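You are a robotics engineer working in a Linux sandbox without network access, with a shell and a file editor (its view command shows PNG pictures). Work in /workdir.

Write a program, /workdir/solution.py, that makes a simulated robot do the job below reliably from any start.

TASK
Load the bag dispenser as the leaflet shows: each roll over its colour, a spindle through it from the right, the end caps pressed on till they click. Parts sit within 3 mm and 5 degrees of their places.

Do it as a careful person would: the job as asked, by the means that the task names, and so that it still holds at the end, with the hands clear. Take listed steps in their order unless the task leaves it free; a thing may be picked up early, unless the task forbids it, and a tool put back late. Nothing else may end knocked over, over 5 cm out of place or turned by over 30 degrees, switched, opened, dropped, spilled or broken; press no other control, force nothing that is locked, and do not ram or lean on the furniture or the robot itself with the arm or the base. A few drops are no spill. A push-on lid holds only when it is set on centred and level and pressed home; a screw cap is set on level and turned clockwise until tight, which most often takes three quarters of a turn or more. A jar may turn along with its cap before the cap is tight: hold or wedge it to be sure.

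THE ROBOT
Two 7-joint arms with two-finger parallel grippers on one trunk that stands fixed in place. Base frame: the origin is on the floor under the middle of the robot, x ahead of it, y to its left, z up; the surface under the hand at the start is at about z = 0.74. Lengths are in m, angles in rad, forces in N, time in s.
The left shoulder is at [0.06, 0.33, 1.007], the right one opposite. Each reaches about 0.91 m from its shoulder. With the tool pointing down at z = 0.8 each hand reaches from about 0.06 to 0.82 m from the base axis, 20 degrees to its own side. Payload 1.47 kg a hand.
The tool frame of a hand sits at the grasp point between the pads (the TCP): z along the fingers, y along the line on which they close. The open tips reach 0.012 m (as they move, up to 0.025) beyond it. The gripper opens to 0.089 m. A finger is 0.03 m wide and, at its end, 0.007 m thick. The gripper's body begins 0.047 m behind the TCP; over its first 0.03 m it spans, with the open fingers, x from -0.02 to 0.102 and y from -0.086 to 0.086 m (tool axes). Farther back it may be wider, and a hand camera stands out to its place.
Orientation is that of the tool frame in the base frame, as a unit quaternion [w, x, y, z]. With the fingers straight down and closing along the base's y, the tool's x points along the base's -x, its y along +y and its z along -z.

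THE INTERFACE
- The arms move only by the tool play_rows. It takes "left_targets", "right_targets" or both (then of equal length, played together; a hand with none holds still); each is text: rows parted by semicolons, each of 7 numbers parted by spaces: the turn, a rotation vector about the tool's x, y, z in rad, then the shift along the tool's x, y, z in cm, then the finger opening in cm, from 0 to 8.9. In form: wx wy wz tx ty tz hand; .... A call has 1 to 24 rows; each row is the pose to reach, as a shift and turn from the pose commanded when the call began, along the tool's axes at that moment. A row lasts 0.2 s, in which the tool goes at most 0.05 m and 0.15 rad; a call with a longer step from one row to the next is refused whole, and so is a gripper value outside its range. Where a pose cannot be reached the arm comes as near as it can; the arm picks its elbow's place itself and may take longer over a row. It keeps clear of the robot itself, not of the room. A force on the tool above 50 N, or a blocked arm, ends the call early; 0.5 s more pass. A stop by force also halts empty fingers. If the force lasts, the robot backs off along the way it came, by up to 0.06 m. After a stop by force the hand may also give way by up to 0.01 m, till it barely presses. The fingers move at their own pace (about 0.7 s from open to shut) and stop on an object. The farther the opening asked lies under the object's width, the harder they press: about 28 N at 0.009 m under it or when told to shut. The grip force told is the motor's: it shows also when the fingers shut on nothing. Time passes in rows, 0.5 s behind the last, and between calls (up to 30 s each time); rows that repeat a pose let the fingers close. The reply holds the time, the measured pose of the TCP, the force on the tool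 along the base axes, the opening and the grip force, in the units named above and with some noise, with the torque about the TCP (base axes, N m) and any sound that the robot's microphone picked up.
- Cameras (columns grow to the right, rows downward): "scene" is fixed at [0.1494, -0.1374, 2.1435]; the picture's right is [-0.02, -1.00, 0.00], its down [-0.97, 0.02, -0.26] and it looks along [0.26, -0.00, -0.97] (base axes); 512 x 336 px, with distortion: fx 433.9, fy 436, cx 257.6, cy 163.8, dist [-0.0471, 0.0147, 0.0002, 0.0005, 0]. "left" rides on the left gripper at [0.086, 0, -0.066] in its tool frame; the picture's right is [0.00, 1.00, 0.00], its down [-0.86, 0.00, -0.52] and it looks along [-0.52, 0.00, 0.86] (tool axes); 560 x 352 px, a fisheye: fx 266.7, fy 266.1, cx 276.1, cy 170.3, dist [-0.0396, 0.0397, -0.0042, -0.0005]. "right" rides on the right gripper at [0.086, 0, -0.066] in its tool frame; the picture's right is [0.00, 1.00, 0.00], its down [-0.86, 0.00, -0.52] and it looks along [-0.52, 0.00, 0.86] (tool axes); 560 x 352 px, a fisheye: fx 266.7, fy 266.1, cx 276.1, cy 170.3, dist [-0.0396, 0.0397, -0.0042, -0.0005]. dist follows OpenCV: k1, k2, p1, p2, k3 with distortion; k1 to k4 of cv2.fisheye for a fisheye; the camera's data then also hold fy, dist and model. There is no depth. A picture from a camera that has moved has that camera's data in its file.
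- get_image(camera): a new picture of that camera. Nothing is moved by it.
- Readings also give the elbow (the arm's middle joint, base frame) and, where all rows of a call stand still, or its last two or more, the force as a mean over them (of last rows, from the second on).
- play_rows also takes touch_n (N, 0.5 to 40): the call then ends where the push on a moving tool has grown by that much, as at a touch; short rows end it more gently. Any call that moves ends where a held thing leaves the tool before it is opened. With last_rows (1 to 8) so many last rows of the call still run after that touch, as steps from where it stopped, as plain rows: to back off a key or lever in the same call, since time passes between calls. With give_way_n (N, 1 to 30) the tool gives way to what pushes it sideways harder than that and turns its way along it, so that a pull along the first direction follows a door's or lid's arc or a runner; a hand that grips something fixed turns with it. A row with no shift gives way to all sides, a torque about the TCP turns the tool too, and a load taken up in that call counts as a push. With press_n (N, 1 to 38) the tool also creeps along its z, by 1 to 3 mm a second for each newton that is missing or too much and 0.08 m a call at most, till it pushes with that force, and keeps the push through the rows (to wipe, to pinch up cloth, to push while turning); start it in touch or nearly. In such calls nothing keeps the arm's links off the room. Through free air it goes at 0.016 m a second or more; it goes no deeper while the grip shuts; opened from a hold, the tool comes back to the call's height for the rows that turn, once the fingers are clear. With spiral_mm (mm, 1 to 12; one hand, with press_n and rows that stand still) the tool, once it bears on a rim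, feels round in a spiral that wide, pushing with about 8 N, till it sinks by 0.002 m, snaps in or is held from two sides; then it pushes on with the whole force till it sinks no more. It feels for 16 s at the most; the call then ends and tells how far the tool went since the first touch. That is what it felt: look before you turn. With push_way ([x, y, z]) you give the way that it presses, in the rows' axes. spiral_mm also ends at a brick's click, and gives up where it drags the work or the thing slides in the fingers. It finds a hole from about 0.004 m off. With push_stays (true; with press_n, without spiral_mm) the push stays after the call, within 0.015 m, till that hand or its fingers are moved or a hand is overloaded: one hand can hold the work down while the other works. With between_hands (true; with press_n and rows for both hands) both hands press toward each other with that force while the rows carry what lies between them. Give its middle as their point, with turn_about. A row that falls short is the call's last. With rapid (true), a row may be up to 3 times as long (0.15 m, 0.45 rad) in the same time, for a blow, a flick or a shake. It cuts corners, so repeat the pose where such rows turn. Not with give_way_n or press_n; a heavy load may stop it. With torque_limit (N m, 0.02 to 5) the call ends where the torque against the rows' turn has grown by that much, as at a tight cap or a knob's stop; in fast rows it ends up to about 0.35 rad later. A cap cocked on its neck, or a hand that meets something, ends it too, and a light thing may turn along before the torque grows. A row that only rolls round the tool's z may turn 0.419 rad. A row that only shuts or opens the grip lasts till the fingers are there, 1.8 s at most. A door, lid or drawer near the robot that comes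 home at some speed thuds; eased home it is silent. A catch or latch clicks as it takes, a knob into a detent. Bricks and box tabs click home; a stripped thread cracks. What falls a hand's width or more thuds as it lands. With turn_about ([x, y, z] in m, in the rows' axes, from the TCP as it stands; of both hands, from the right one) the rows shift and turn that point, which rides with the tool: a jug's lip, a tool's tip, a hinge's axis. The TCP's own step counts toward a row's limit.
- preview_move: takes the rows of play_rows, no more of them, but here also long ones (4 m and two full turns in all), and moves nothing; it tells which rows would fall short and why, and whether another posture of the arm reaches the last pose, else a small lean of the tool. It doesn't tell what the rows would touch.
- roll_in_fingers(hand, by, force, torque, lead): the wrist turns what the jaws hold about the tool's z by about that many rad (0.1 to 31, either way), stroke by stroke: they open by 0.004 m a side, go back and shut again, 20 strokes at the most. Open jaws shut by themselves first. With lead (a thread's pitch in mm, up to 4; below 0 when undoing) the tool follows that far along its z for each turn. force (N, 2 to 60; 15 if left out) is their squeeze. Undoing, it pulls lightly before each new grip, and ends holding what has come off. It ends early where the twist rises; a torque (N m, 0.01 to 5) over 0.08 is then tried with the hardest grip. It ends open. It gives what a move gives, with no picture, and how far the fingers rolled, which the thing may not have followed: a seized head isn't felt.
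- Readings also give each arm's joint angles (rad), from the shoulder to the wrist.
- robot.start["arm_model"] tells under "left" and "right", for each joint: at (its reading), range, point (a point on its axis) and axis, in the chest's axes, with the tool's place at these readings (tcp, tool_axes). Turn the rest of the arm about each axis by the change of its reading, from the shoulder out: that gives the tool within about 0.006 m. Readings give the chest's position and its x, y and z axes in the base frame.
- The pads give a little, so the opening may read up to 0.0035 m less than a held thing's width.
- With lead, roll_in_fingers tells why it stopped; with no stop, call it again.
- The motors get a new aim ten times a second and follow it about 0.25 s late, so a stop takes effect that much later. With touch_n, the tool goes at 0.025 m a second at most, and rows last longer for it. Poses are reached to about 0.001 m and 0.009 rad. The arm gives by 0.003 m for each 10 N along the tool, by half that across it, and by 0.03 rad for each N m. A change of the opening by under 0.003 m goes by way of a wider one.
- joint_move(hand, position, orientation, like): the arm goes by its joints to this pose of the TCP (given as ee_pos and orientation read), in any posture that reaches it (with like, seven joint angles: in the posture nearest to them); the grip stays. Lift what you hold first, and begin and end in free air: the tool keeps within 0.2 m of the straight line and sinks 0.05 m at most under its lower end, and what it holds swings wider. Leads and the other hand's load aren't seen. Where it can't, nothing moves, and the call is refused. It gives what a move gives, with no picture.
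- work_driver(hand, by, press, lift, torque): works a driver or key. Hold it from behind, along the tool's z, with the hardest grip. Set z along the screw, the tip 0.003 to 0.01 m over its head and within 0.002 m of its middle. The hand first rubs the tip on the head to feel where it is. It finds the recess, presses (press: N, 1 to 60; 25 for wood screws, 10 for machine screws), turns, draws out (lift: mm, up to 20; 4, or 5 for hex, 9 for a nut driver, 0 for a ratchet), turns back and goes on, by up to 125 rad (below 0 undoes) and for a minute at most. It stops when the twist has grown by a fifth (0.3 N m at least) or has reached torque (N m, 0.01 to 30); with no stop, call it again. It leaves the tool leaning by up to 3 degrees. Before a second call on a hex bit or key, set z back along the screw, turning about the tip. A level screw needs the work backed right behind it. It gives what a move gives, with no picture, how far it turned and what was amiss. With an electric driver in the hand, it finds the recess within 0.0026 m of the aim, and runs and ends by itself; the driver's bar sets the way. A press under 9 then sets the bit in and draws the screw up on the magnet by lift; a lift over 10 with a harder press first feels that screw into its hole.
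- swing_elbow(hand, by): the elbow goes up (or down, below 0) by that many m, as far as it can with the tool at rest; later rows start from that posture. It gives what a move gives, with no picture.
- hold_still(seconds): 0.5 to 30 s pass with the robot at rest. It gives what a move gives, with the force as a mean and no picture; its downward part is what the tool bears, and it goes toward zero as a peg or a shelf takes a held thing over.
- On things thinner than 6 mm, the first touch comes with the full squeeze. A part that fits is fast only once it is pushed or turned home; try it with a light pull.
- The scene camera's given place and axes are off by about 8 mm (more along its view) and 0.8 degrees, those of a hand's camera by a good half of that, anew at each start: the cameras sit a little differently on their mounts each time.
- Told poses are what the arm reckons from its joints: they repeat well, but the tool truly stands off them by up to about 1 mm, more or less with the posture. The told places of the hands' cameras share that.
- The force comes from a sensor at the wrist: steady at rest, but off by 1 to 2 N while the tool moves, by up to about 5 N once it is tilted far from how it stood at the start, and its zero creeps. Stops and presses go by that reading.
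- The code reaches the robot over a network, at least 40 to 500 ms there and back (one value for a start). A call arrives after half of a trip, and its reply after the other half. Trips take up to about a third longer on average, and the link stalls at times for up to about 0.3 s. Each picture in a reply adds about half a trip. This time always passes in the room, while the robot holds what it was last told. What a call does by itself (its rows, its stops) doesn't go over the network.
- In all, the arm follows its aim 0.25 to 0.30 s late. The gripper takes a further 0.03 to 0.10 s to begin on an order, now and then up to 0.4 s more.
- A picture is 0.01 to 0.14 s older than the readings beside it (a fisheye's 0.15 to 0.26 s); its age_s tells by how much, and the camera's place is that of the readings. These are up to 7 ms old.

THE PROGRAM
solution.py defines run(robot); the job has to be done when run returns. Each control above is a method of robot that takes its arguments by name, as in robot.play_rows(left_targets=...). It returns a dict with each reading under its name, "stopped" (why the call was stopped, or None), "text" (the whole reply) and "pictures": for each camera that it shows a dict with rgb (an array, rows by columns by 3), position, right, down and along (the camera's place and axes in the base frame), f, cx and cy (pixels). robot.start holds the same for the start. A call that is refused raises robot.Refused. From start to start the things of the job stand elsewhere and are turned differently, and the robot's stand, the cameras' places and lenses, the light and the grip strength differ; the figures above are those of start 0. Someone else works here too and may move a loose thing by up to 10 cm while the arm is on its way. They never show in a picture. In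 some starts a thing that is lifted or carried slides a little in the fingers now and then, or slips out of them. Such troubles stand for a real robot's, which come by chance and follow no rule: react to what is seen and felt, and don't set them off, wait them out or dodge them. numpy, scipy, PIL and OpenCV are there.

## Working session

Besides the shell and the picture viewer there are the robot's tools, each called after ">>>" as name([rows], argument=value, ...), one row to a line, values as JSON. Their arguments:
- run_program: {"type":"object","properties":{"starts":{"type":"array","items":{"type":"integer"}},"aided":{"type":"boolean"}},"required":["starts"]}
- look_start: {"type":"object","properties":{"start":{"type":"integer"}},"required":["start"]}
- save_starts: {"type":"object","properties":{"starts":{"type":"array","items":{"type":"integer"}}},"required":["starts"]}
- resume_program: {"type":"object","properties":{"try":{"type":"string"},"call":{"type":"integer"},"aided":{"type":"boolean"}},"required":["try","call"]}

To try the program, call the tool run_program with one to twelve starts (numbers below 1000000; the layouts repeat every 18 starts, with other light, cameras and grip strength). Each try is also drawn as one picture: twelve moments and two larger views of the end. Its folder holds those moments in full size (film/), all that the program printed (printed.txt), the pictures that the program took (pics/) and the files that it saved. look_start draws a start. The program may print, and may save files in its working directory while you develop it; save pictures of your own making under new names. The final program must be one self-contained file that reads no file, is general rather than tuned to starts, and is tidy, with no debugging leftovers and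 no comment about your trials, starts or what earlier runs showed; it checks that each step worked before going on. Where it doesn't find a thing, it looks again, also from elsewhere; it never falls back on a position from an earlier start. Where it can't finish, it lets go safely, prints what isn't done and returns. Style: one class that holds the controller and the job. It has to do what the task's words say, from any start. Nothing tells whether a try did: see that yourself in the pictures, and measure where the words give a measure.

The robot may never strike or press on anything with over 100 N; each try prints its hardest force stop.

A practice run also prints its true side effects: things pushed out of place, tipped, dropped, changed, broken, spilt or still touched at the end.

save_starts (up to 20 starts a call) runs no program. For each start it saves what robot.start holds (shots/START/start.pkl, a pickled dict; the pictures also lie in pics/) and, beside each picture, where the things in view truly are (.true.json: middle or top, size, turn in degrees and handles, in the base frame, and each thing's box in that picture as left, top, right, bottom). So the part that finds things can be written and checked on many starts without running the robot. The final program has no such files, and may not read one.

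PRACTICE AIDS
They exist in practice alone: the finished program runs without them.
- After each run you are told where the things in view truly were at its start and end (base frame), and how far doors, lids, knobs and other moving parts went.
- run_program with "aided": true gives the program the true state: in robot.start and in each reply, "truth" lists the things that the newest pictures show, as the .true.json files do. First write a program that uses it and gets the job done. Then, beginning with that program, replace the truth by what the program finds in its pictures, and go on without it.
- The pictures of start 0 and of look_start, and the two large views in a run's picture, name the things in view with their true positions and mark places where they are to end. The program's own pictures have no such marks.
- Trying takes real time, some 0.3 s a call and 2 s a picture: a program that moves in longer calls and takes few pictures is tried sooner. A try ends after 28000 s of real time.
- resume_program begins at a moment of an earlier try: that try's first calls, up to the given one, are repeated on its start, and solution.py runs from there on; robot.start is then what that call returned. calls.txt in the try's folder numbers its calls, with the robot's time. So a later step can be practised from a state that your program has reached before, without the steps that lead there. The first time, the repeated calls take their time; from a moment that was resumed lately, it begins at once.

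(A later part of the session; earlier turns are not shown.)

```bash
cd /workdir && sed -n 1,430p parts/4_job.py
```

```text
class DispenserLoader:
    """Drives the two arms and loads the dispenser. A step that goes wrong raises RuntimeError and is tried anew."""

    def __init__(self, robot):
        self.robot = robot
        self.troubles = (RuntimeError, ValueError, cv2.error, robot.Refused)
        self.reading = robot.start
        self.heard = ''
        chest = np.array(robot.start['chest position']) * 1000
        self.hands = {name: SimpleNamespace(name=name, side=side, shoulder=chest + (60, 330 * side, 0), opening=89,
                                            mount=np.eye(4), dispenser=None, held=None, grasp=None)
                      for name, side in (('left', 1), ('right', -1))}
        for hand in self.hands.values():
            hand.aim = self.tool(hand)
        self.table = box(shift(z=TABLE_Z), (0, 1500), (-1500, 1500), (-200, 0))
        self.low_things = box(shift(z=TABLE_Z), (0, 1500), (-1500, 1500), (-200, 55))
        self.dispenser = None
        self.fixtures = []
        self.colours = {}
        self.seated = {}
        self.loose = []
        self.last_place = None
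        self.failed_grasps = []

    # ------------------------------------------------------------ the controller

    def tool(self, hand):
        pose = shift(*np.array(self.reading[f'{hand.name}_ee_pos']) * 1000)
        pose[:3, :3] = Rotation.from_quat(np.roll(self.reading[f'{hand.name}_orientation'], -1)).as_matrix()
        return pose

    def other(self, hand):
        return self.hands['left' if hand.name == 'right' else 'right']

    def width(self, hand):
        return self.reading[f'{hand.name}_width'] * 1000

    def joint(self, hand, number):
        return np.degrees(self.reading[f'{hand.name}_joint angles'][number - 1])

    def force(self, hand):
        return np.array(self.reading[f'{hand.name}_ft_force'])

    def play(self, hand, poses, touch=0):
        """Takes the tool through these poses. Tells whether a touch of that many N ended the move."""
        for first in range(0, len(poses), 24):
            part = poses[first:first + 24]
            steps = [inv(hand.aim) @ pose for pose in part]
            rows = ';'.join(' '.join(f'{value:.5f}' for value in (*rotation_vector(step), *step[:3, 3] / 10,
                                                                   hand.opening / 10)) for step in steps)
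            self.reading = self.robot.play_rows(**{f'{hand.name}_targets': rows}, **{'touch_n': touch} if touch else {})
            self.heard += str(self.reading.get('heard') or '')
            stopped, tool = self.reading['stopped'], self.tool(hand)
            distance, angle = difference(tool, part[-1])
            # The arm gives by about 1 mm for each N, so a lighter push than the touch may leave it short.
            arrived = not stopped and max(distance / 6, angle / 2) < 1 + touch / 4
            # Rows count from the commanded pose, which isn't told: it is reckoned, and drawn towards the readings.
            # A stop leaves both arms commanded to where they stand.
            hand.aim = mix(part[-1], tool, 1 if not arrived else 0 if touch else 0.3)
            for other in self.hands.values() if stopped else ():
                other.aim = self.tool(other)
            self.check_grips()
            if stopped and touch and 'changed by' in stopped:
                return True
            if not arrived:
                raise RuntimeError(f'the {hand.name} hand did not get there: {stopped or "out of reach"}')
        return False

    def check_grips(self):
        for hand in self.hands.values():
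            if hand.held and self.width(hand) < hand.grasp.width - 7:
                kind, hand.held = hand.held.kind, None
                self.last_place = self.tool(hand)[:3, 3]
                raise RuntimeError(f'the {kind} slipped out of the {hand.name} hand')

    def move(self, hand, goal, step=30, touch=0):
        return self.play(hand, glide(hand.aim, goal, step=step) + [goal], touch)

    def settle(self, hand, goal):
        """Takes out what is left of the way to the goal."""
        for allowed in (0.5, 1):
            distance, angle = difference(self.tool(hand), goal)
            if distance > allowed or angle > allowed / 2.5:
                self.move(hand, goal)

    def ease_off(self, hand):
        """Takes away the push that is left where the arm has given."""
        if difference(self.tool(hand), hand.aim)[0] > 2:
            self.move(hand, self.tool(hand))

    def set_fingers(self, hand, opening):
        hand.opening = opening
        self.play(hand, [hand.aim] * 2)

    def obstacles(self, hand, but=None):
        """What the hand has to keep clear of. Each arm reckons the dispenser's place a little differently."""
        fixtures = self.fixtures if hand.dispenser is None else dispenser_solids(hand.dispenser) + self.fixtures[-1:]
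        parts = [part for part in [*self.seated.values(), *self.loose] if part is not but]
        return [self.table] + fixtures + [solid for part in parts for solid in part_solids(part, 1)]

    def bulk(self, hand):
        """Points on the hand and on what it holds, in the tool's frame."""
        if not hand.held:
            return hand_points(hand.opening)
        load = part_solids(make_part(hand.held.kind, None, hand.grasp.grip))
        return np.vstack([hand_points(hand.grasp.width)] + [skin(solid, 12) for solid in load])

    def route(self, hand, goal):
        """Poses that lead up, across and down to the goal, as low and as direct as is safe; None if none do."""
        start, points = hand.aim, self.bulk(hand)
        solids = [self.low_things] + self.obstacles(hand)
        x, y, z, w = Rotation.from_matrix(goal[:3, :3] @ start[:3, :3].T).as_quat()
        spin = np.degrees(2 * np.arctan2(z, w))
        spin += 360 * round((hand.side * (posture(hand, goal)[1] - self.joint(hand, 7)) - spin) / 360)
        inward = unit((hand.shoulder - (start[:3, 3] + goal[:3, 3]) / 2) * (1, 0.3, 0))
        options = itertools.product(range(TABLE_Z + 80, TABLE_Z + 400, 20), (0, 60, 120, 200))
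        fallback = (-np.inf, None)
        for height, detour in sorted(options, key=lambda option: option[0] + 0.6 * option[1]):
            first, last = (shift(z=max(0, height - pose[2, 3])) @ pose for pose in (start, goal))
            across = glide(first, last, spin, step=min(40, norm(last[:3, 3] - first[:3, 3]) / (1 + detour / 12) + 1))
            bulges = np.sin(np.linspace(0, np.pi, len(across) + 1)[1:]) * detour
            across = [shift(*inward * bulge) @ pose for pose, bulge in zip(across, bulges)]
            across = [p for a, b in zip([first] + across, across) for p in glide(a, b, step=42)]
            margin = 640 - max(posture(hand, pose)[0] for pose in across)
            for pose in [first] + across:
                if margin > fallback[0]:
                    margin = min(margin, clearance(apply(pose, points), solids) - 12)
            if margin > fallback[0]:
                fallback = margin, glide(start, first) + across + glide(last, goal) + [goal]
            if margin >= 0:
                break
        return fallback[1] if fallback[0] > -9 else None

    def travel(self, hand, goal, opening=None, aside=True):
        """Goes through free air to the goal, once the other hand is out of the way."""
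        if hand.held:
            self.draw_out(hand)
        if 57 < abs(self.joint(hand, 3)) < 95:
            self.reading = self.robot.swing_elbow(hand=hand.name, by=0.2)
        if aside:
            self.park(self.other(hand))
            for each in self.hands.values():
                self.unwind(each)
        hand.opening = hand.opening if opening is None else opening
        poses = self.route(hand, goal)
        if poses is None:
            in_the_open = shift(*(440, 120 * hand.side, TABLE_Z + 220) - goal[:3, 3]) @ goal
            self.play(hand, self.route(hand, in_the_open) or [])
            poses = self.route(hand, goal)
        if poses is None:
            raise RuntimeError(f'there is no clear way for the {hand.name} hand')
        self.play(hand, poses)

    def parking_pose(self, hand):
        poses = [shift(380, 510 * hand.side, TABLE_Z + 260) @ tool_turn(heading, 0) for heading in range(0, 360, 15)]
        return min(poses, key=lambda pose: self.effort(hand, pose))

    def park(self, hand):
        goal = self.parking_pose(hand)
        if difference(self.tool(hand), goal)[0] > 20:
            self.travel(hand, goal, aside=False)

    def unwind(self, hand):
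        """Takes an arm whose shoulder has come far round aside, and there back to its usual posture."""
        if abs(self.joint(hand, 1)) < 125 and abs(self.joint(hand, 3)) < 95:
            return
        try:
            self.park(hand)
        finally:
            if self.tool(hand)[2, 3] > TABLE_Z + 160:
                goal = self.parking_pose(hand)
                with contextlib.suppress(self.robot.Refused):
                    self.reading = self.robot.joint_move(
                        hand=hand.name, position=(goal[:3, 3] / 1000).tolist(),
                        orientation=np.roll(Rotation.from_matrix(goal[:3, :3]).as_quat(), 1).tolist(),
                        like=np.radians([*USUAL_POSTURE, posture(hand, goal)[1]]).tolist())
                hand.aim = self.tool(hand)

    def effort(self, hand, pose, cheap_turn=120):
        """The strain, with a cost for folding the arm tightly and for turning the wrist."""
        stretch, roll = posture(hand, pose)
        return strain(hand, pose) + (max(0, 320 - stretch) / 40) ** 2 + abs(roll - self.joint(hand, 7)) / cheap_turn

    # ------------------------------------------------------------ looking

    def look(self, hand):
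        picture = self.robot.get_image(camera=hand.name)['pictures'][hand.name]
        return make_view(picture, hand.mount, self.tool(hand), self.width(hand))

    def look_at(self, hand, target, distance, others=(), axis=None):
        """A view of the target, from another side than the other views, and along the axis if one is given.
        The other hand takes it where this one can't."""
        solids = [self.low_things] + self.obstacles(hand)
        options = []
        for user, heading, lean, swing in itertools.product(self.hands.values(), range(0, 360, 15), (-15, 0, 15),
                                                            (0, 15, 30)):
            pose = looking_pose(user, target, heading, lean, distance, 25, swing)
            cost = self.effort(user, pose) + (abs(lean) + swing) / 40 + 6 * (user is not hand) + 12 * bool(user.held)
            if np.isfinite(cost):
                eye = apply(pose, CAMERA_IN_TOOL)
                sight = unit(target - eye)
                cost += 10 * hidden(eye, target + np.vstack([np.eye(3), -np.eye(3)[:2]]) * 12, self.fixtures).mean()
                cost += sum(max(0, sight @ unit(target - view.pose[:3, 3]) - 0.78) * 25 for view in others)
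                cost += 0 if axis is None else max(0, 0.62 - abs(sight @ axis)) * 30
                options.append((cost, user, pose))
        for _, user, pose in sorted(options, key=lambda option: option[0]):
            if clearance(apply(pose, self.bulk(user) if user.held else hand_points(89)), solids) > 12:
                self.travel(user, pose, None if user.held else 89)
                return self.look(user)
        return None

    def find_dispenser(self):
        """Finds the dispenser by the three labels on its floor, first from where the hands stand."""
        at_start = (make_view(self.robot.start['pictures'][name], np.eye(4), self.tool(hand), self.width(hand))
                    for name, hand in self.hands.items())
        elsewhere = (self.look_at(self.hands['left' if y > 0 else 'right'], np.array([x, y, TABLE_Z]), 460)
                     for x in (520, 620) for y in (-100, 100, -300, 300))
        for view in filter(None, itertools.chain(at_start, elsewhere)):
            for pose in likely_poses([view], 'dispenser', 'label', np.array([550, 0]), 450, [LABEL_Z], 0.45)[:2]:
                dispenser = make_part('dispenser', 'label', shift(z=-LABEL_Z) @ pose)
                fit_edges(dispenser, [view], [], (10, 10, 8, 0, 0, 3), (6, 4, 2, 1))
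                middles = apply(dispenser.pose, [(slot, y, LABEL_Z) for slot in SLOTS for y in (-30, 0, 30)])
                colours = {slot: self.label_colour(view, dispenser.pose, slot) for slot in SLOTS}
                if dispenser.quality > 0.9 and visible(view, middles, []).all() and len(set(colours.values())) == 3:
                    dispenser.pose[2, 3] = TABLE_Z
                    self.dispenser, self.colours = dispenser.pose, colours
                    return
        raise RuntimeError('the dispenser was not found')

    @staticmethod
    def label_colour(view, dispenser, slot):
        pixels = project(view, apply(dispenser, [(slot + x, y, LABEL_Z) for x in (-15, 15) for y in range(-30, 31, 5)]))
        red, green, blue = (np.median(sample(view.rgb[..., k], pixels)) for k in range(3))
        return 'black' if max(green, blue) < 1.25 * red else 'green' if green > blue else 'blue'

    def calibrate(self, hand):
        """Views the labels from all round, which gives the camera's true mount and the dispenser's exact place."""
        views = []
        out = self.dispenser[:3, 3] - hand.shoulder
        for x, z, around, lean, distance, off_axis in (
                (150, 60, 38, 10, 440, 33), (150, 60, 60, 10, 440, 33), (0, 0, 120, -15, 240, 15),
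                (0, 0, 180, -25, 255, 35), (0, 0, 240, 0, 235, 12), (0, 0, 295, 0, 215, 10)):
            heading = np.degrees(np.arctan2(out[1], out[0])) + hand.side * around
            for swing in (0, 8, 16, 24):
                pose = looking_pose(hand, apply(self.dispenser, (x, 0, z)), heading, lean, distance, off_axis, swing)
                if strain(hand, pose) < 3.5 and clearance(apply(pose, self.bulk(hand)), self.obstacles(hand)) > 12:
                    self.travel(hand, pose)
                    views.append(self.look(hand))
                    break
        if len(views) < 3:
            raise RuntimeError(f'the {hand.name} hand cannot see the dispenser from enough sides')
        dispenser = make_part('dispenser', 'label', self.dispenser)
        correction = fit_edges(dispenser, views, dispenser_solids(self.dispenser), (10, 10, 0.3, 0, 0, 3),
                               (12, 9, 6, 4, 2, 1, 1, 1), (6, 6, 6, 0.6, 0.6, 0.6))
        if dispenser.quality < 0.8:
            raise RuntimeError(f'the {hand.name} camera does not confirm the dispenser')
        hand.mount = hand.mount @ correction
        hand.dispenser = self.dispenser = dispenser.pose
        return views

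    def survey(self):
        """Finds the dispenser, calibrates both cameras on it, and finds the leaflet that stands behind it."""
        self.find_dispenser()
        behind = box(self.dispenser @ shift(130) @ turn('y', 20), (0, 400), (-400, 400), (-200, 290))
        self.fixtures = dispenser_solids(self.dispenser) + [behind]
        leaflet = None
        for name in ('right', 'left'):
            views = self.calibrate(self.hands[name])
            leaflet = leaflet or find_leaflet(views[:2], self.dispenser)
            self.fixtures = dispenser_solids(self.dispenser) + [leaflet or behind]
        return True

    def is_seated_there(self, position):
        return any(norm(part.pose[:3, 3] - position) < 20 for part in self.seated.values())

    def shaft_direction(self, knob, views):
        """Where the shaft leaves this knob; None if it has none and so is a cap. Close to a hole, none need be seen."""
        if abs(knob.pose[2, 0]) > 0.65 or all(('spindle', slot) in self.seated for slot in SLOTS):
            return None
        holes, inward = apply(self.dispenser, [(slot, -WALL_OUTSIDE, HOLE_Z) for slot in SLOTS]), self.dispenser[:3, 1]
        for way in holes - knob.pose[:3, 3]:
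            if 0 < way @ inward < 60 and norm(np.cross(way, inward)) < 6 + way @ inward / 5:
                return unit(way + 30 * inward)
        return find_shaft(knob, views, self.fixtures, holes)

    def find_parts(self, views, centre):
        """All loose parts around the centre that these views show."""
        parts = []
        for colour in ROLL_COLOURS:
            rolls = [fit_part(make_part('roll', colour, pose), views, self.fixtures, (15, 15, 15, 0, 12, 15),
                              (16, 12, 8, 5, 3, 2, 1, 1))
                     for pose in likely_poses(views, 'roll', colour, centre, 170, (25, 45, 65, 85, 105), 0.3)[:2]]
            parts += sorted((roll for roll in rolls if roll.quality > 0.5), key=lambda roll: -roll.quality)[:1]
        for pose in likely_poses(views, 'octagon', 'orange', centre, 130, range(13, 100, 8), 0.58):
            if self.is_seated_there(pose[:3, 3]) or any(norm(p.pose[:3, 3] - pose[:3, 3]) < 22 for p in parts):
                continue
            part = fit_octagon(pose[:3, 3], views, self.fixtures)
            if part.quality < 0.7:
                continue
            axis = self.shaft_direction(part, views)
            if axis is not None:
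                part.pose = frame(part.pose[:3, 3], axis, part.pose[:3, 2])
                fit_part(part, views, self.fixtures, (3, 3, 3, 10, 0, 0), (2, 1, 1))
            else:
                part.kind = 'cap'
            parts.append(part)
        return [part for part in parts if not self.is_seated_there(part.pose[:3, 3])]

    def inspect(self, kind, colour, spot):
        """Looks closely at what lies at the spot; gives the part of this kind that is nearest to it."""
        hand, views, axis = self.hands[KINDS[kind].hand], [], None
        for _ in range(4):
            view = self.look_at(hand, spot, 270 if kind == 'roll' else 205, views[-2:], axis)
            if view is None:
                return None
            views.append(view)
            if len(views) < 2:
                continue
            self.loose = self.find_parts(views[-3:], spot)
            wanted = [part for part in self.loose if (part.kind, part.colour) == (kind, colour)]
            if not wanted:
                if len(views) > 2:
                    return None
                continue
            part = min(wanted, key=lambda part: norm(part.pose[:3, 3] - spot))
            spot, axis = part.pose[:3, 3], part.pose[:3, 0]
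            if kind == 'spindle' and len(views) < 3:
                axis = unit(np.cross(axis, UP))
            elif kind != 'cap':
                return part
            elif side := bore_side(part, views, self.fixtures):
                part.pose = part.pose @ turn('z', 90 - 90 * side)
                return fit_part(part, views[-3:], self.fixtures, (3, 3, 3, 5, 5, 5), (2, 1, 1))
        return None

    def sightings(self, kind, slot):
        """Yields loose parts that suit this seat, searching the table from where one is most likely to be."""
        colour = self.colour(kind, slot)
        likely = apply(self.dispenser, (slot, {'roll': 300, 'spindle': -350, 'cap': 150}[kind], 0))
        likely = likely if self.last_place is None else self.last_place * (1, 1, 0) + UP * TABLE_Z
        spots = apply(self.dispenser, [(x, y, 0) for x in (-170, 10, 150) for y in (-520, -280, 0, 250, 500)])
        spots = [likely] + sorted(spots, key=lambda spot: norm(spot - likely))
        for spot in spots:
            view = self.look_at(self.hands[KINDS[kind].hand], spot, 370)
            if view is None:
                continue
            shape, heights = ('roll', (27, 60)) if kind == 'roll' else ('octagon', (17, 57))
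            places = [pose[:3, 3] for pose in likely_poses([view], shape, colour, spot, 320, heights, 0.42)]
            places = [place for place in places if self.may_be(kind, colour, place, view)]
            for place in sorted(places, key=lambda place: norm(place - likely))[:3]:
                part = self.inspect(kind, colour, place)
                if part:
                    yield part

    def may_be(self, kind, colour, place, view):
        """Whether a patch of the right colour is worth a closer look."""
        if not visible(view, place[None], self.fixtures[-1:])[0]:
            return False
        sight = unit(place - view.pose[:3, 3])
        return not any(norm(np.cross(part.pose[:3, 3] - place, sight)) < 24
                       for part in self.seated.values() if part.colour == colour)

    def measure_held(self, hand):
        """Looks how the part lies in the fingers, since it may have slid."""
        view, tool, grip = self.look(hand), self.tool(hand), hand.grasp.grip
        part = make_part(hand.held.kind, hand.held.colour, tool @ grip)
        if part.kind == 'roll':
            slides, pitches, spread = range(-9, 10, 3), (-6, 0, 6), (4, 0.7, 4, 0, 6, 0.3)
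        else:
            slides, pitches, spread = (-3, 0, 3), (0,), (1.5, 0.5, 3, 0, 2 * (part.kind == 'cap'), 0)
        guesses = [inv(grip) @ shift(x, 0, z) @ grip @ turn('y', pitch)
                   for x in slides for z in range(-3, 13, 3) for pitch in pitches]
        part = fit_near(part, guesses, [view], [], spread)
        if part.quality > 0.5:
            hand.grasp.grip = inv(tool) @ part.pose

    def seat_error(self, hand, view, kind, slot):
        """How far a part is off its seat, in the dispenser's axes; infinite if the view doesn't show it there."""
        home = seat_pose(hand.dispenser, kind, slot)
        solids = self.fixtures + [solid for other in self.seated.values() for solid in part_solids(other)
                                  if other.kind == 'roll' and norm(other.pose[:3, 3] - home[:3, 3]) > 30]
        if kind == 'roll':
            guesses, spread = [shift(x, y) for x in (-3, 0, 3) for y in (-2, 0, 2)], (3, 2, 0.25, 0, 0.2, 1)
        else:
            guesses = [shift(x) @ turn('x', spin) for x in (-9, -6, -3, 0) for spin in (-15, 0, 15)]
            spread = (3, 1, 0.25, 8, 0.2, 0.3)
        part = fit_near(make_part(kind, self.colour(kind, slot), home), guesses, [view], solids, spread)
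        error = (part.pose[:3, 3] - home[:3, 3]) @ hand.dispenser[:3, :3]
        return error if part.quality > 0.6 and norm(error[::2]) < 5 else np.full(3, np.inf)

    def colour(self, kind, slot):
        return self.colours[slot] if kind == 'roll' else 'orange'

    # ------------------------------------------------------------ taking and setting down

    def seats(self, hand, kind, slot):
        """The poses in which a part may go into its seat, each with the way from where it starts."""
        home = shift(z=(HOLE_Z - AXIS_Z) * (kind == 'spindle')) @ seat_pose(hand.dispenser, kind, slot)
        way = {'roll': -55 * UP, 'spindle': (SPINDLE_TIP - 2.5) * home[:3, 0], 'cap': 25 * home[:3, 0]}[kind]
        return [SimpleNamespace(cost=abs(tilt) / 20, pose=home @ turn('z', end) @ turn('x', tilt), way=way)
                for end in ((0, 180) if kind == 'roll' else (0,)) for tilt in (0, -10, 10, -20, 20, -30, 30, -38, 38)]

    def free_places(self, hand, kind):
        """Poses on the bare table in which a part is easy to take."""
        side = -1 if kind == 'spindle' else 1
        wish = apply(self.dispenser, (-130, 380 * side if kind == 'spindle' else 190, 0))
        view = self.look_at(hand, wish, 370)
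        length = {'roll': (-85, 85), 'spindle': (-45, SPINDLE_TIP + 10), 'cap': (-45, 30)}[kind]
        footprint = np.array([(x, y, 0) for x in np.arange(*length, 8) for y in range(-52, 53, 8)])
        places = []
        for x, y in sorted(itertools.product(range(-120, 181, 20), range(-200, 201, 20)), key=norm):
            pose = shift(*wish + (x, y, 0)) @ turn('z', -90 * side)
            points = apply(pose, footprint)
            if view and len(places) < 4 and looks_bare(view, points).all() and clearance(points, self.fixtures) > 10:
                places.append(shift(z=KINDS[kind].width / 2) @ pose)
        turns = {'roll': [(0, turn('z', end) @ turn('x', tilt)) for end in (0, 180) for tilt in (0, -20, 20)],
                 'spindle': [(0, turn('y', 3))],
                 'cap': [(abs(pitch) / 5, shift(z=3 * (pitch != 0)) @ turn('y', pitch))
                         for pitch in (0, -12, 12, -25, 25)]}[kind]
        return [SimpleNamespace(cost=cost + abs(yaw) / 30, pose=place @ turn('z', yaw) @ extra, way=-50 * UP)
                for place in places for cost, extra in turns for yaw in ((0, -35, 35) if kind == 'cap' else (0,))]

    def best_goal(self, hand, grasp, goals, solids, slack=0):
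        """The cheapest of the goals that the hand can reach with this grasp and leave again, and its cost."""
        shut, opened = hand_points(grasp.width), hand_points(grasp.opening)
        best, least = None, np.inf
        costs = [goal.cost + (0 if grasp.tilt is None else 35 * abs(goal.pose[2, 1] - grasp.tilt)) for goal in goals]
        for cost, goal in sorted(zip(costs, goals), key=lambda option: option[0]):
            if cost >= least:
                break
```

```bash
cd /workdir && sed -n 430,830p parts/4_job.py
```

```text
                break
            tool = goal.pose @ inv(grasp.grip)
            before, after = shift(*-goal.way) @ tool, tool @ shift(z=-45)
            cost += max(strain(hand, tool), strain(hand, before))
            cost += 0 if tool[2, 2] < -0.45 else np.inf
            if cost < least:
                gap = 30
                for pose, points in ((tool, shut), (tool, opened), (before, shut), (after, opened),
                                     (shift(*-goal.way / 2) @ tool, shut), (tool @ shift(z=-20), opened)):
                    gap = min(gap, clearance(apply(pose, points), solids) + slack) if gap > 0 else gap
                cost += tightness(gap)
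            if cost < least:
                best, least = goal, cost
        return best, least

    def best_grasp(self, hand, part, goals, makeshift=False):
        """The cheapest grasp that is clear where the part lies and at one of the goals, and its cost."""
        around = self.obstacles(hand, but=part)
        near = around + self.supports(part)
        best, least, onward = None, np.inf, {}
        for grasp in grasps(part, makeshift):
            if grasp.cost >= least:
                break
            cost = grasp.cost + max(self.effort(hand, grasp.tool, 400), strain(hand, grasp.tool @ shift(z=-60)))
            for distance, angle in (difference(tool, grasp.tool) for tool in self.failed_grasps):
                cost += (distance < 25) * (4 + 3 * (angle < 25))
            hold = id(grasp.grip), grasp.tilt
            if cost + onward.get(hold, 0) >= least:
                continue
            gap = clearance(apply(grasp.tool, hand_points(grasp.width)), around)
            for back in (0, 20, 40, 60):
                points = apply(grasp.tool @ shift(z=-back), hand_points(grasp.opening))
                gap = min(gap, clearance(points, near if grasp.width > 10 else around)) if gap > 0 else gap
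            cost += tightness(gap)
            if cost < least and hold not in onward:
                onward[hold] = self.best_goal(hand, grasp, goals, around)[1]
            if cost < least and cost + onward[hold] < least:
                best, least = grasp, cost + onward[hold]
        return best, least

    @staticmethod
    def supports(part):
        """The part itself and what it may rest on: a board with ribs, or the posts under a shaft."""
        level = frame(part.pose[:3, 3], part.pose[:3, 0])
        if part.kind == 'roll':
            return part_solids(part) + [box(level, (-60, 60), (-70, 70), (-40, -20))]
        if part.kind == 'spindle':
            return [box(level, (14, SPINDLE_TIP), (-14, 14), (-20, 3))]
        return []

    def take(self, hand, part, grasp):
        """Takes the part, after a last look from just above it."""
        self.last_place = part.pose[:3, 3]
        self.failed_grasps.append(grasp.tool)
        self.travel(hand, grasp.tool @ shift(z=-60), grasp.opening)
        before, turning = part.pose, 0 if part.kind == 'spindle' else 3
        if not self.is_seated_there(before[:3, 3]):
            fit_part(part, [self.look(hand)], self.fixtures, (2, 2, 0.3, 0, 0, turning), (4, 2, 1, 1))
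            if part.quality < 0.5 or difference(before, part.pose)[0] > 7:
                self.failed_grasps.pop()
                raise RuntimeError(f'the {part.kind} is no longer where it was')
        goal = part.pose @ inv(before) @ grasp.tool
        self.settle(hand, goal @ shift(z=-35))
        if self.move(hand, goal, step=10, touch=5):
            short = (inv(self.tool(hand)) @ goal)[2, 3]
            self.move(hand, self.tool(hand) @ shift(z=-1 if short < 4 else short - 60))
            if short >= 4:
                raise RuntimeError(f'the fingers met something on the way down to the {part.kind}')
        self.set_fingers(hand, 0)
        if abs(self.width(hand) - grasp.width) > 4:
            self.set_fingers(hand, grasp.opening)
            self.move(hand, self.tool(hand) @ shift(z=-60), step=20)
            raise RuntimeError(f'the fingers did not close on the {part.kind} as they should')
        off = (inv(self.tool(hand)) @ goal)[:3, 3]
        grasp.grip = shift(off[0], 0, off[2]) @ grasp.grip
        hand.held, hand.grasp = part, grasp
        self.failed_grasps.pop()
        self.loose = [other for other in self.loose if other is not part]

    def release(self, hand):
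        """Opens the fingers, at first by so little that a round part can't roll off, and draws them back."""
        hand.held = None
        self.ease_off(hand)
        self.set_fingers(hand, self.width(hand) + 2.5)
        self.set_fingers(hand, hand.grasp.opening)
        self.move(hand, self.tool(hand) @ shift(z=-60), step=20)

    def draw_out(self, hand):
        """Draws a held spindle or cap off the dispenser if it is on it, and lets it go if it is fast there."""
        kind, pose = hand.held.kind, self.tool(hand) @ hand.grasp.grip
        x, y, z = apply(inv(self.dispenser) @ pose, (SPINDLE_TIP if kind == 'spindle' else 10, 0, 0))
        depth = y + WALL_OUTSIDE if kind == 'spindle' else SPINDLE_TIP - KNOB_Y - y
        if kind != 'roll' and abs(x) < 90 and abs(z - HOLE_Z) < 15 and -4 < depth < (175 if kind == 'spindle' else 16):
            out = shift(*np.maximum(-pose[:3, 0], (-1, -1, 0)) * (depth + 16)) @ self.tool(hand)
            self.move(hand, out, step=5, touch=20)
            if difference(self.tool(hand), out)[0] > 12:
                self.release(hand)
                self.last_place = pose[:3, 3]
                raise RuntimeError(f'the {kind} is fast on the dispenser')

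    def approach(self, hand, goals):
        """Brings the held part to where its way to the best goal starts, and returns that goal."""
        goal = self.best_goal(hand, hand.grasp, goals, self.obstacles(hand), slack=0.8)[0]
        if goal is None:
            raise RuntimeError(f'the {hand.held.kind} cannot be brought to its place in this grip')
        self.travel(hand, shift(*-goal.way) @ goal.pose @ inv(hand.grasp.grip))
        return goal

    def line_up(self, hand, goal):
        """Puts the held part exactly at the start of its way, as it now lies in the fingers."""
        self.measure_held(hand)
        self.settle(hand, shift(*-goal.way) @ goal.pose @ inv(hand.grasp.grip))

    def advance(self, hand, goal, beyond, touch=0, step=5):
        """Moves the held part along its way, till a touch or to so far beyond the goal. Tells how much is left."""
        direction = unit(goal.way)
        tool = goal.pose @ inv(hand.grasp.grip)
        self.move(hand, shift(*direction * beyond) @ tool, step, touch)
        return (tool[:3, 3] - self.tool(hand)[:3, 3]) @ direction

    def set_down(self, hand, places=None):
        """Lays what the hand holds on the bare table, or else back where it was taken from."""
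        places = places or self.free_places(hand, hand.held.kind)
        if self.best_goal(hand, hand.grasp, places, self.obstacles(hand), slack=0.8)[0]:
            goal = self.approach(hand, places)
        else:
            goal = SimpleNamespace(pose=hand.grasp.tool @ hand.grasp.grip, way=60 * hand.grasp.tool[:3, 2])
            self.travel(hand, hand.grasp.tool @ shift(z=-60))
        self.advance(hand, goal, 1, touch=4)
        self.last_place = goal.pose[:3, 3]
        self.release(hand)

    def fetch(self, kind, slot, relays=3):
        """Finds a part and takes it in a grip that suits its seat, if need be after laying it somewhere better.
        Gives the hand that holds it, or None if the search was in vain."""
        own = self.hands[KINDS[kind].hand]
        both = own, self.other(own)
        for part in self.sightings(kind, slot):
            for hand in both if kind == 'roll' else (own,):
                grasp, cost = self.best_grasp(hand, part, self.seats(hand, kind, slot))
                if cost < 14:
                    self.take(hand, part, grasp)
                    return hand
            places = self.free_places(own, kind) if relays else []
            options = [(hand, *self.best_grasp(hand, part, places, makeshift=True)) for hand in both]
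            hand, grasp, _ = min(options, key=lambda option: option[2])
            if grasp:
                self.take(hand, part, grasp)
                self.set_down(hand, places)
                return self.fetch(kind, slot, relays - 1)
        return None

    # ------------------------------------------------------------ the three steps

    def seat_roll(self, hand, slot):
        goal = self.approach(hand, self.seats(hand, 'roll', slot))
        for _ in range(3):
            self.line_up(hand, goal)
            if self.advance(hand, goal, 4, touch=4, step=8) < 3.5:
                return self.bed_roll(hand)
            self.advance(hand, goal, -norm(goal.way), step=20)
        raise RuntimeError('the roll does not go down into its cradle')

    def bed_roll(self, hand):
        """Feels for the walls and the cradle's sides with the roll, and lets it go in the middle between them."""
        middle = shift(z=1.5) @ self.tool(hand)
        for direction in (hand.dispenser[:3, 1], hand.dispenser[:3, 0]):
            stops = []
            for reach in (14, -14):
                self.move(hand, middle)
                if self.move(hand, shift(*direction * reach) @ middle, step=2, touch=3):
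                    stops.append((self.tool(hand)[:3, 3] - middle[:3, 3]) @ direction)
            if len(stops) == 2:
                middle = shift(*direction * np.mean(stops)) @ middle
        self.move(hand, middle)
        self.settle(hand, middle)
        self.move(hand, shift(z=-6) @ middle, step=1, touch=8)
        self.release(hand)

    def aim_spindle(self, hand, goal):
        """Looks where the hole and the spindle's tip are, and corrects the goal and the grip by that."""
        for _ in range(8):
            hole = frame(goal.pose[:3, 3] + unit(goal.way) * (KNOB_Y - WALL_OUTSIDE), goal.way)
            low = frame(goal.pose[:3, 3] - goal.way, goal.way - 2.5 * UP, goal.pose[:3, 2])
            self.settle(hand, low @ inv(hand.grasp.grip))
            offsets = tip_and_hole(self.look(hand), self.tool(hand) @ hand.grasp.grip, hole)
            if offsets is None:
                return
            self.bend_grip(hand, offsets[0])
            if abs(hand.grasp.grip[1, 0]) * SPINDLE_TIP > 10:
                break
            if norm(offsets[0] - offsets[1]) < 2.7:
                goal.pose = shift(*offsets[1]) @ goal.pose
                return
        raise RuntimeError('the spindle\'s tip is not seen before the hole')

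    def bend_grip(self, hand, tip_offset, knob_offset=0):
        """Takes the held spindle's ends to be off by this much from where they were thought to be."""
        spindle = self.tool(hand) @ hand.grasp.grip
        axis = spindle[:3, 0] * SPINDLE_TIP + tip_offset - knob_offset
        hand.grasp.grip = inv(self.tool(hand)) @ frame(spindle[:3, 3] + knob_offset, axis, spindle[:3, 2])

    def feel_in(self, hand, goal, back, through, offset):
        """Pushes the tip, set off sideways and up by the offset, from back mm short of home to through mm short."""
        grip = hand.grasp.grip
        self.bend_grip(hand, frame((0, 0, 0), goal.way)[:3, 1:3] @ offset)
        self.settle(hand, shift(*-unit(goal.way) * back) @ goal.pose @ inv(hand.grasp.grip))
        if self.advance(hand, goal, -through, touch=5) < max(through, 0) + 4:
            return True
        self.advance(hand, goal, -back)
        hand.grasp.grip = grip
        return False

    def seat_spindle(self, hand, slot):
        goal = self.approach(hand, self.seats(hand, 'spindle', slot))
        length, direction, knob_offset = norm(goal.way), unit(goal.way), np.zeros(3)
        cross = np.array([(0, 0), (0, -1), (0, 1), (1, 0), (-1, 0)])
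        for offset in [(0, 0), *cross * 2, *cross * 3.5]:
            self.line_up(hand, goal)
            self.aim_spindle(hand, goal)
            self.bend_grip(hand, 0, knob_offset)
            free = self.force(hand)
            if not self.feel_in(hand, goal, length, length - 28, offset):
                continue
            blocked = self.advance(hand, goal, -24, touch=8, step=20) > 28
            # A shaft that bears on the first hole's rim shows that the knob is off the line of the holes.
            push = np.cross(direction, np.cross(self.force(hand) - free, direction))
            bears = norm(push) > 1.5
            tries = [] if blocked else cross[:1 if bears else 5] * 3
            if any(self.feel_in(hand, goal, 24, -3, offset) for offset in tries):
                return self.release(hand)
            self.advance(hand, goal, -length, step=20)
            knob_offset -= 1.5 * bears * unit(push)
        raise RuntimeError('the spindle does not go through')

    def back_spindle(self, slot):
        """Presses the knob against its wall with the right hand's shut fingertips, so that the spindle stays in."""
        hand = self.hands['right']
        home = seat_pose(hand.dispenser, 'spindle', slot)
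        tool = home @ shift(-10) @ tool_turn(0, 12) @ shift(15.5, 0, 1 - fingertip(0))
        self.travel(hand, shift(*-22 * home[:3, 0]) @ tool, 0, aside=False)
        if not self.move(hand, shift(*9 * home[:3, 0]) @ tool, step=5, touch=4):
            raise RuntimeError('the spindle\'s knob was not felt')
        self.press_knob(home[:3, 0])

    def press_knob(self, direction):
        hand = self.hands['right']
        self.move(hand, shift(*12 * direction) @ self.tool(hand), step=3, touch=35)

    def seat_cap(self, hand, slot):
        goal = self.approach(hand, self.seats(hand, 'cap', slot))
        backing = self.hands['right']
        try:
            self.back_spindle(slot)
            across = frame((0, 0, 0), goal.way)[:3, 1:3]
            for offset in ((0, 0), (0, -2), (0, 2), (2, 0), (-2, 0)):
                aim = SimpleNamespace(pose=shift(*across @ offset) @ goal.pose, way=goal.way)
                self.line_up(hand, aim)
                if self.press_cap(hand, aim):
                    return self.release(hand)
                self.advance(hand, aim, -norm(aim.way), step=10)
                self.press_knob(-unit(goal.way))
            raise RuntimeError('the cap does not click on')
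        finally:
            self.move(backing, shift(*unit(goal.way) * 20) @ self.tool(backing))

    def press_cap(self, hand, goal):
        """Presses the cap on. Tells whether it clicked, or else is home and stands a light pull."""
        self.heard = ''
        short = self.advance(hand, goal, 9, touch=35, step=3)
        self.ease_off(hand)
        if 'snap' in self.heard:
            return True
        pulled = shift(*-unit(goal.way) * 7) @ self.tool(hand)
        return short < 3 and self.move(hand, pulled, step=1, touch=3) and 'pop' not in self.heard

    def centre_roll(self, slot):
        """Measures a roll against the knobs and caps around it, and beds it anew till it is seen in the middle."""
        hand, views = self.hands['left'], []
        home, roll = seat_pose(hand.dispenser, 'roll', slot), self.seated['roll', slot]
        for _ in range(4):
            view = self.look_at(hand, home[:3, 3], 230, views[-1:])
            if view is None:
                break
            error = self.seat_error(hand, view, 'roll', slot)
            if np.isinf(error[0]):
                views.append(view)
                continue
            marks = [self.seat_error(hand, view, *seat) for seat in self.seated if seat[0] != 'roll']
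            marks = [mark for mark in marks if np.isfinite(mark[0])]
            across, along, _ = error - (np.median(marks, 0) if marks else 0)
            if np.hypot(across, along) < 2.2:
                return True
            roll.pose = shift(*hand.dispenser[:3, :3] @ error) @ home
            grasp = self.best_grasp(hand, roll, self.seats(hand, 'roll', slot))[0]
            if grasp is None:
                break
            self.take(hand, roll, grasp)
            try:
                self.bed_roll(hand)
            finally:
                if hand.held:
                    self.release(hand)
        return False

    def check(self, kind, slot):
        """Looks whether a part is in its seat, and pushes home a spindle that stands a little out."""
        hand = self.hands[KINDS[kind].hand]
        home = seat_pose(hand.dispenser, kind, slot)
        self.seated.pop((kind, slot), None)
        views = []
        for _ in range(3):
            view = self.look_at(hand, home[:3, 3], 210 if kind == 'roll' else 180, views[-2:])
            if view is None:
                break
            error = abs(self.seat_error(hand, view, kind, slot)[1])
            if error < (7 if kind == 'roll' else 2.7):
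                self.seated[kind, slot] = make_part(kind, self.colour(kind, slot), home)
                return True
            views.append(view)
            if kind == 'spindle' and np.isfinite(error):
                self.back_spindle(slot)
                self.move(hand, shift(*-20 * home[:3, 0]) @ self.tool(hand))
        return False

    def load(self, kind, slot):
        """Gets one part into its seat, trying anew after each mishap."""
        seat = {'roll': self.seat_roll, 'spindle': self.seat_spindle, 'cap': self.seat_cap}[kind]
        home = seat_pose(self.dispenser, kind, slot)[:3, 3]
        self.last_place, self.failed_grasps = None, []
        for _ in range(10):
            try:
                self.put_away()
                hand = self.fetch(kind, slot) or self.fetch(kind, slot)
                if hand is None:
                    print(f'No {kind} was found that can be taken.')
                    return
                seat(hand, slot)
                self.last_place = home
            except self.troubles as trouble:
                print(f'Trying again: {trouble}.')
            at_home = self.last_place is not None and norm(self.last_place - home) < 8
            if at_home and not any(hand.held for hand in self.hands.values()) and self.attempt(self.check, kind, slot):
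                return

    def put_away(self):
        for hand in self.hands.values():
            if hand.held:
                self.set_down(hand)

    def attempt(self, step, *arguments):
        """Runs a step, up to three times if it goes wrong. Gives what the step gives, or None."""
        for _ in range(3):
            try:
                return step(*arguments)
            except self.troubles as trouble:
                print(f'That did not work: {trouble}.')
        return None

    def load_all(self, kind, slots):
        """Loads the parts of one kind, then looks them all over and loads again what is missing."""
        for again, slot in itertools.product((False, True), slots):
            if again and (kind, slot) in self.seated:
                self.attempt(self.check, kind, slot)
            if (kind, slot) not in self.seated:
                self.load(kind, slot)

    def confirm(self):
        """Looks at the rolls and spindles once the caps are on. Gives the seats that are seen to be right."""
        rolls, spindles, caps = ([seat for seat in self.seated if seat[0] == kind] for kind in KINDS)
        self.attempt(self.put_away)
        return (caps + [seat for seat in rolls if self.attempt(self.centre_roll, seat[1])]
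                + [seat for seat in spindles if self.attempt(self.check, *seat)])

    def stand_clear(self, hand):
        """Lets go of what the hand still holds, once it rests on something, and takes the hand aside."""
        if hand.held:
            self.move(hand, shift(z=TABLE_Z + 15 - hand.aim[2, 3]) @ hand.aim, step=5, touch=4)
            self.release(hand)
        self.park(hand)

    def run(self):
        if self.attempt(self.survey):
            self.load_all('roll', SLOTS[::-1])
            self.load_all('spindle', [slot for slot in SLOTS if ('roll', slot) in self.seated])
            self.load_all('cap', [slot for slot in SLOTS if ('spindle', slot) in self.seated])
        done = self.confirm()
        for hand in self.hands.values():
            self.attempt(self.stand_clear, hand)
        missing = [f'{place} {kind}' for kind in KINDS for place, slot in zip(('front', 'middle', 'back'), SLOTS)
                   if (kind, slot) not in done]
        print(f'Not done, or not seen in its place: {", ".join(missing)}.' if missing else 'The dispenser is loaded.')


def run(robot):
    DispenserLoader(robot).run()
```

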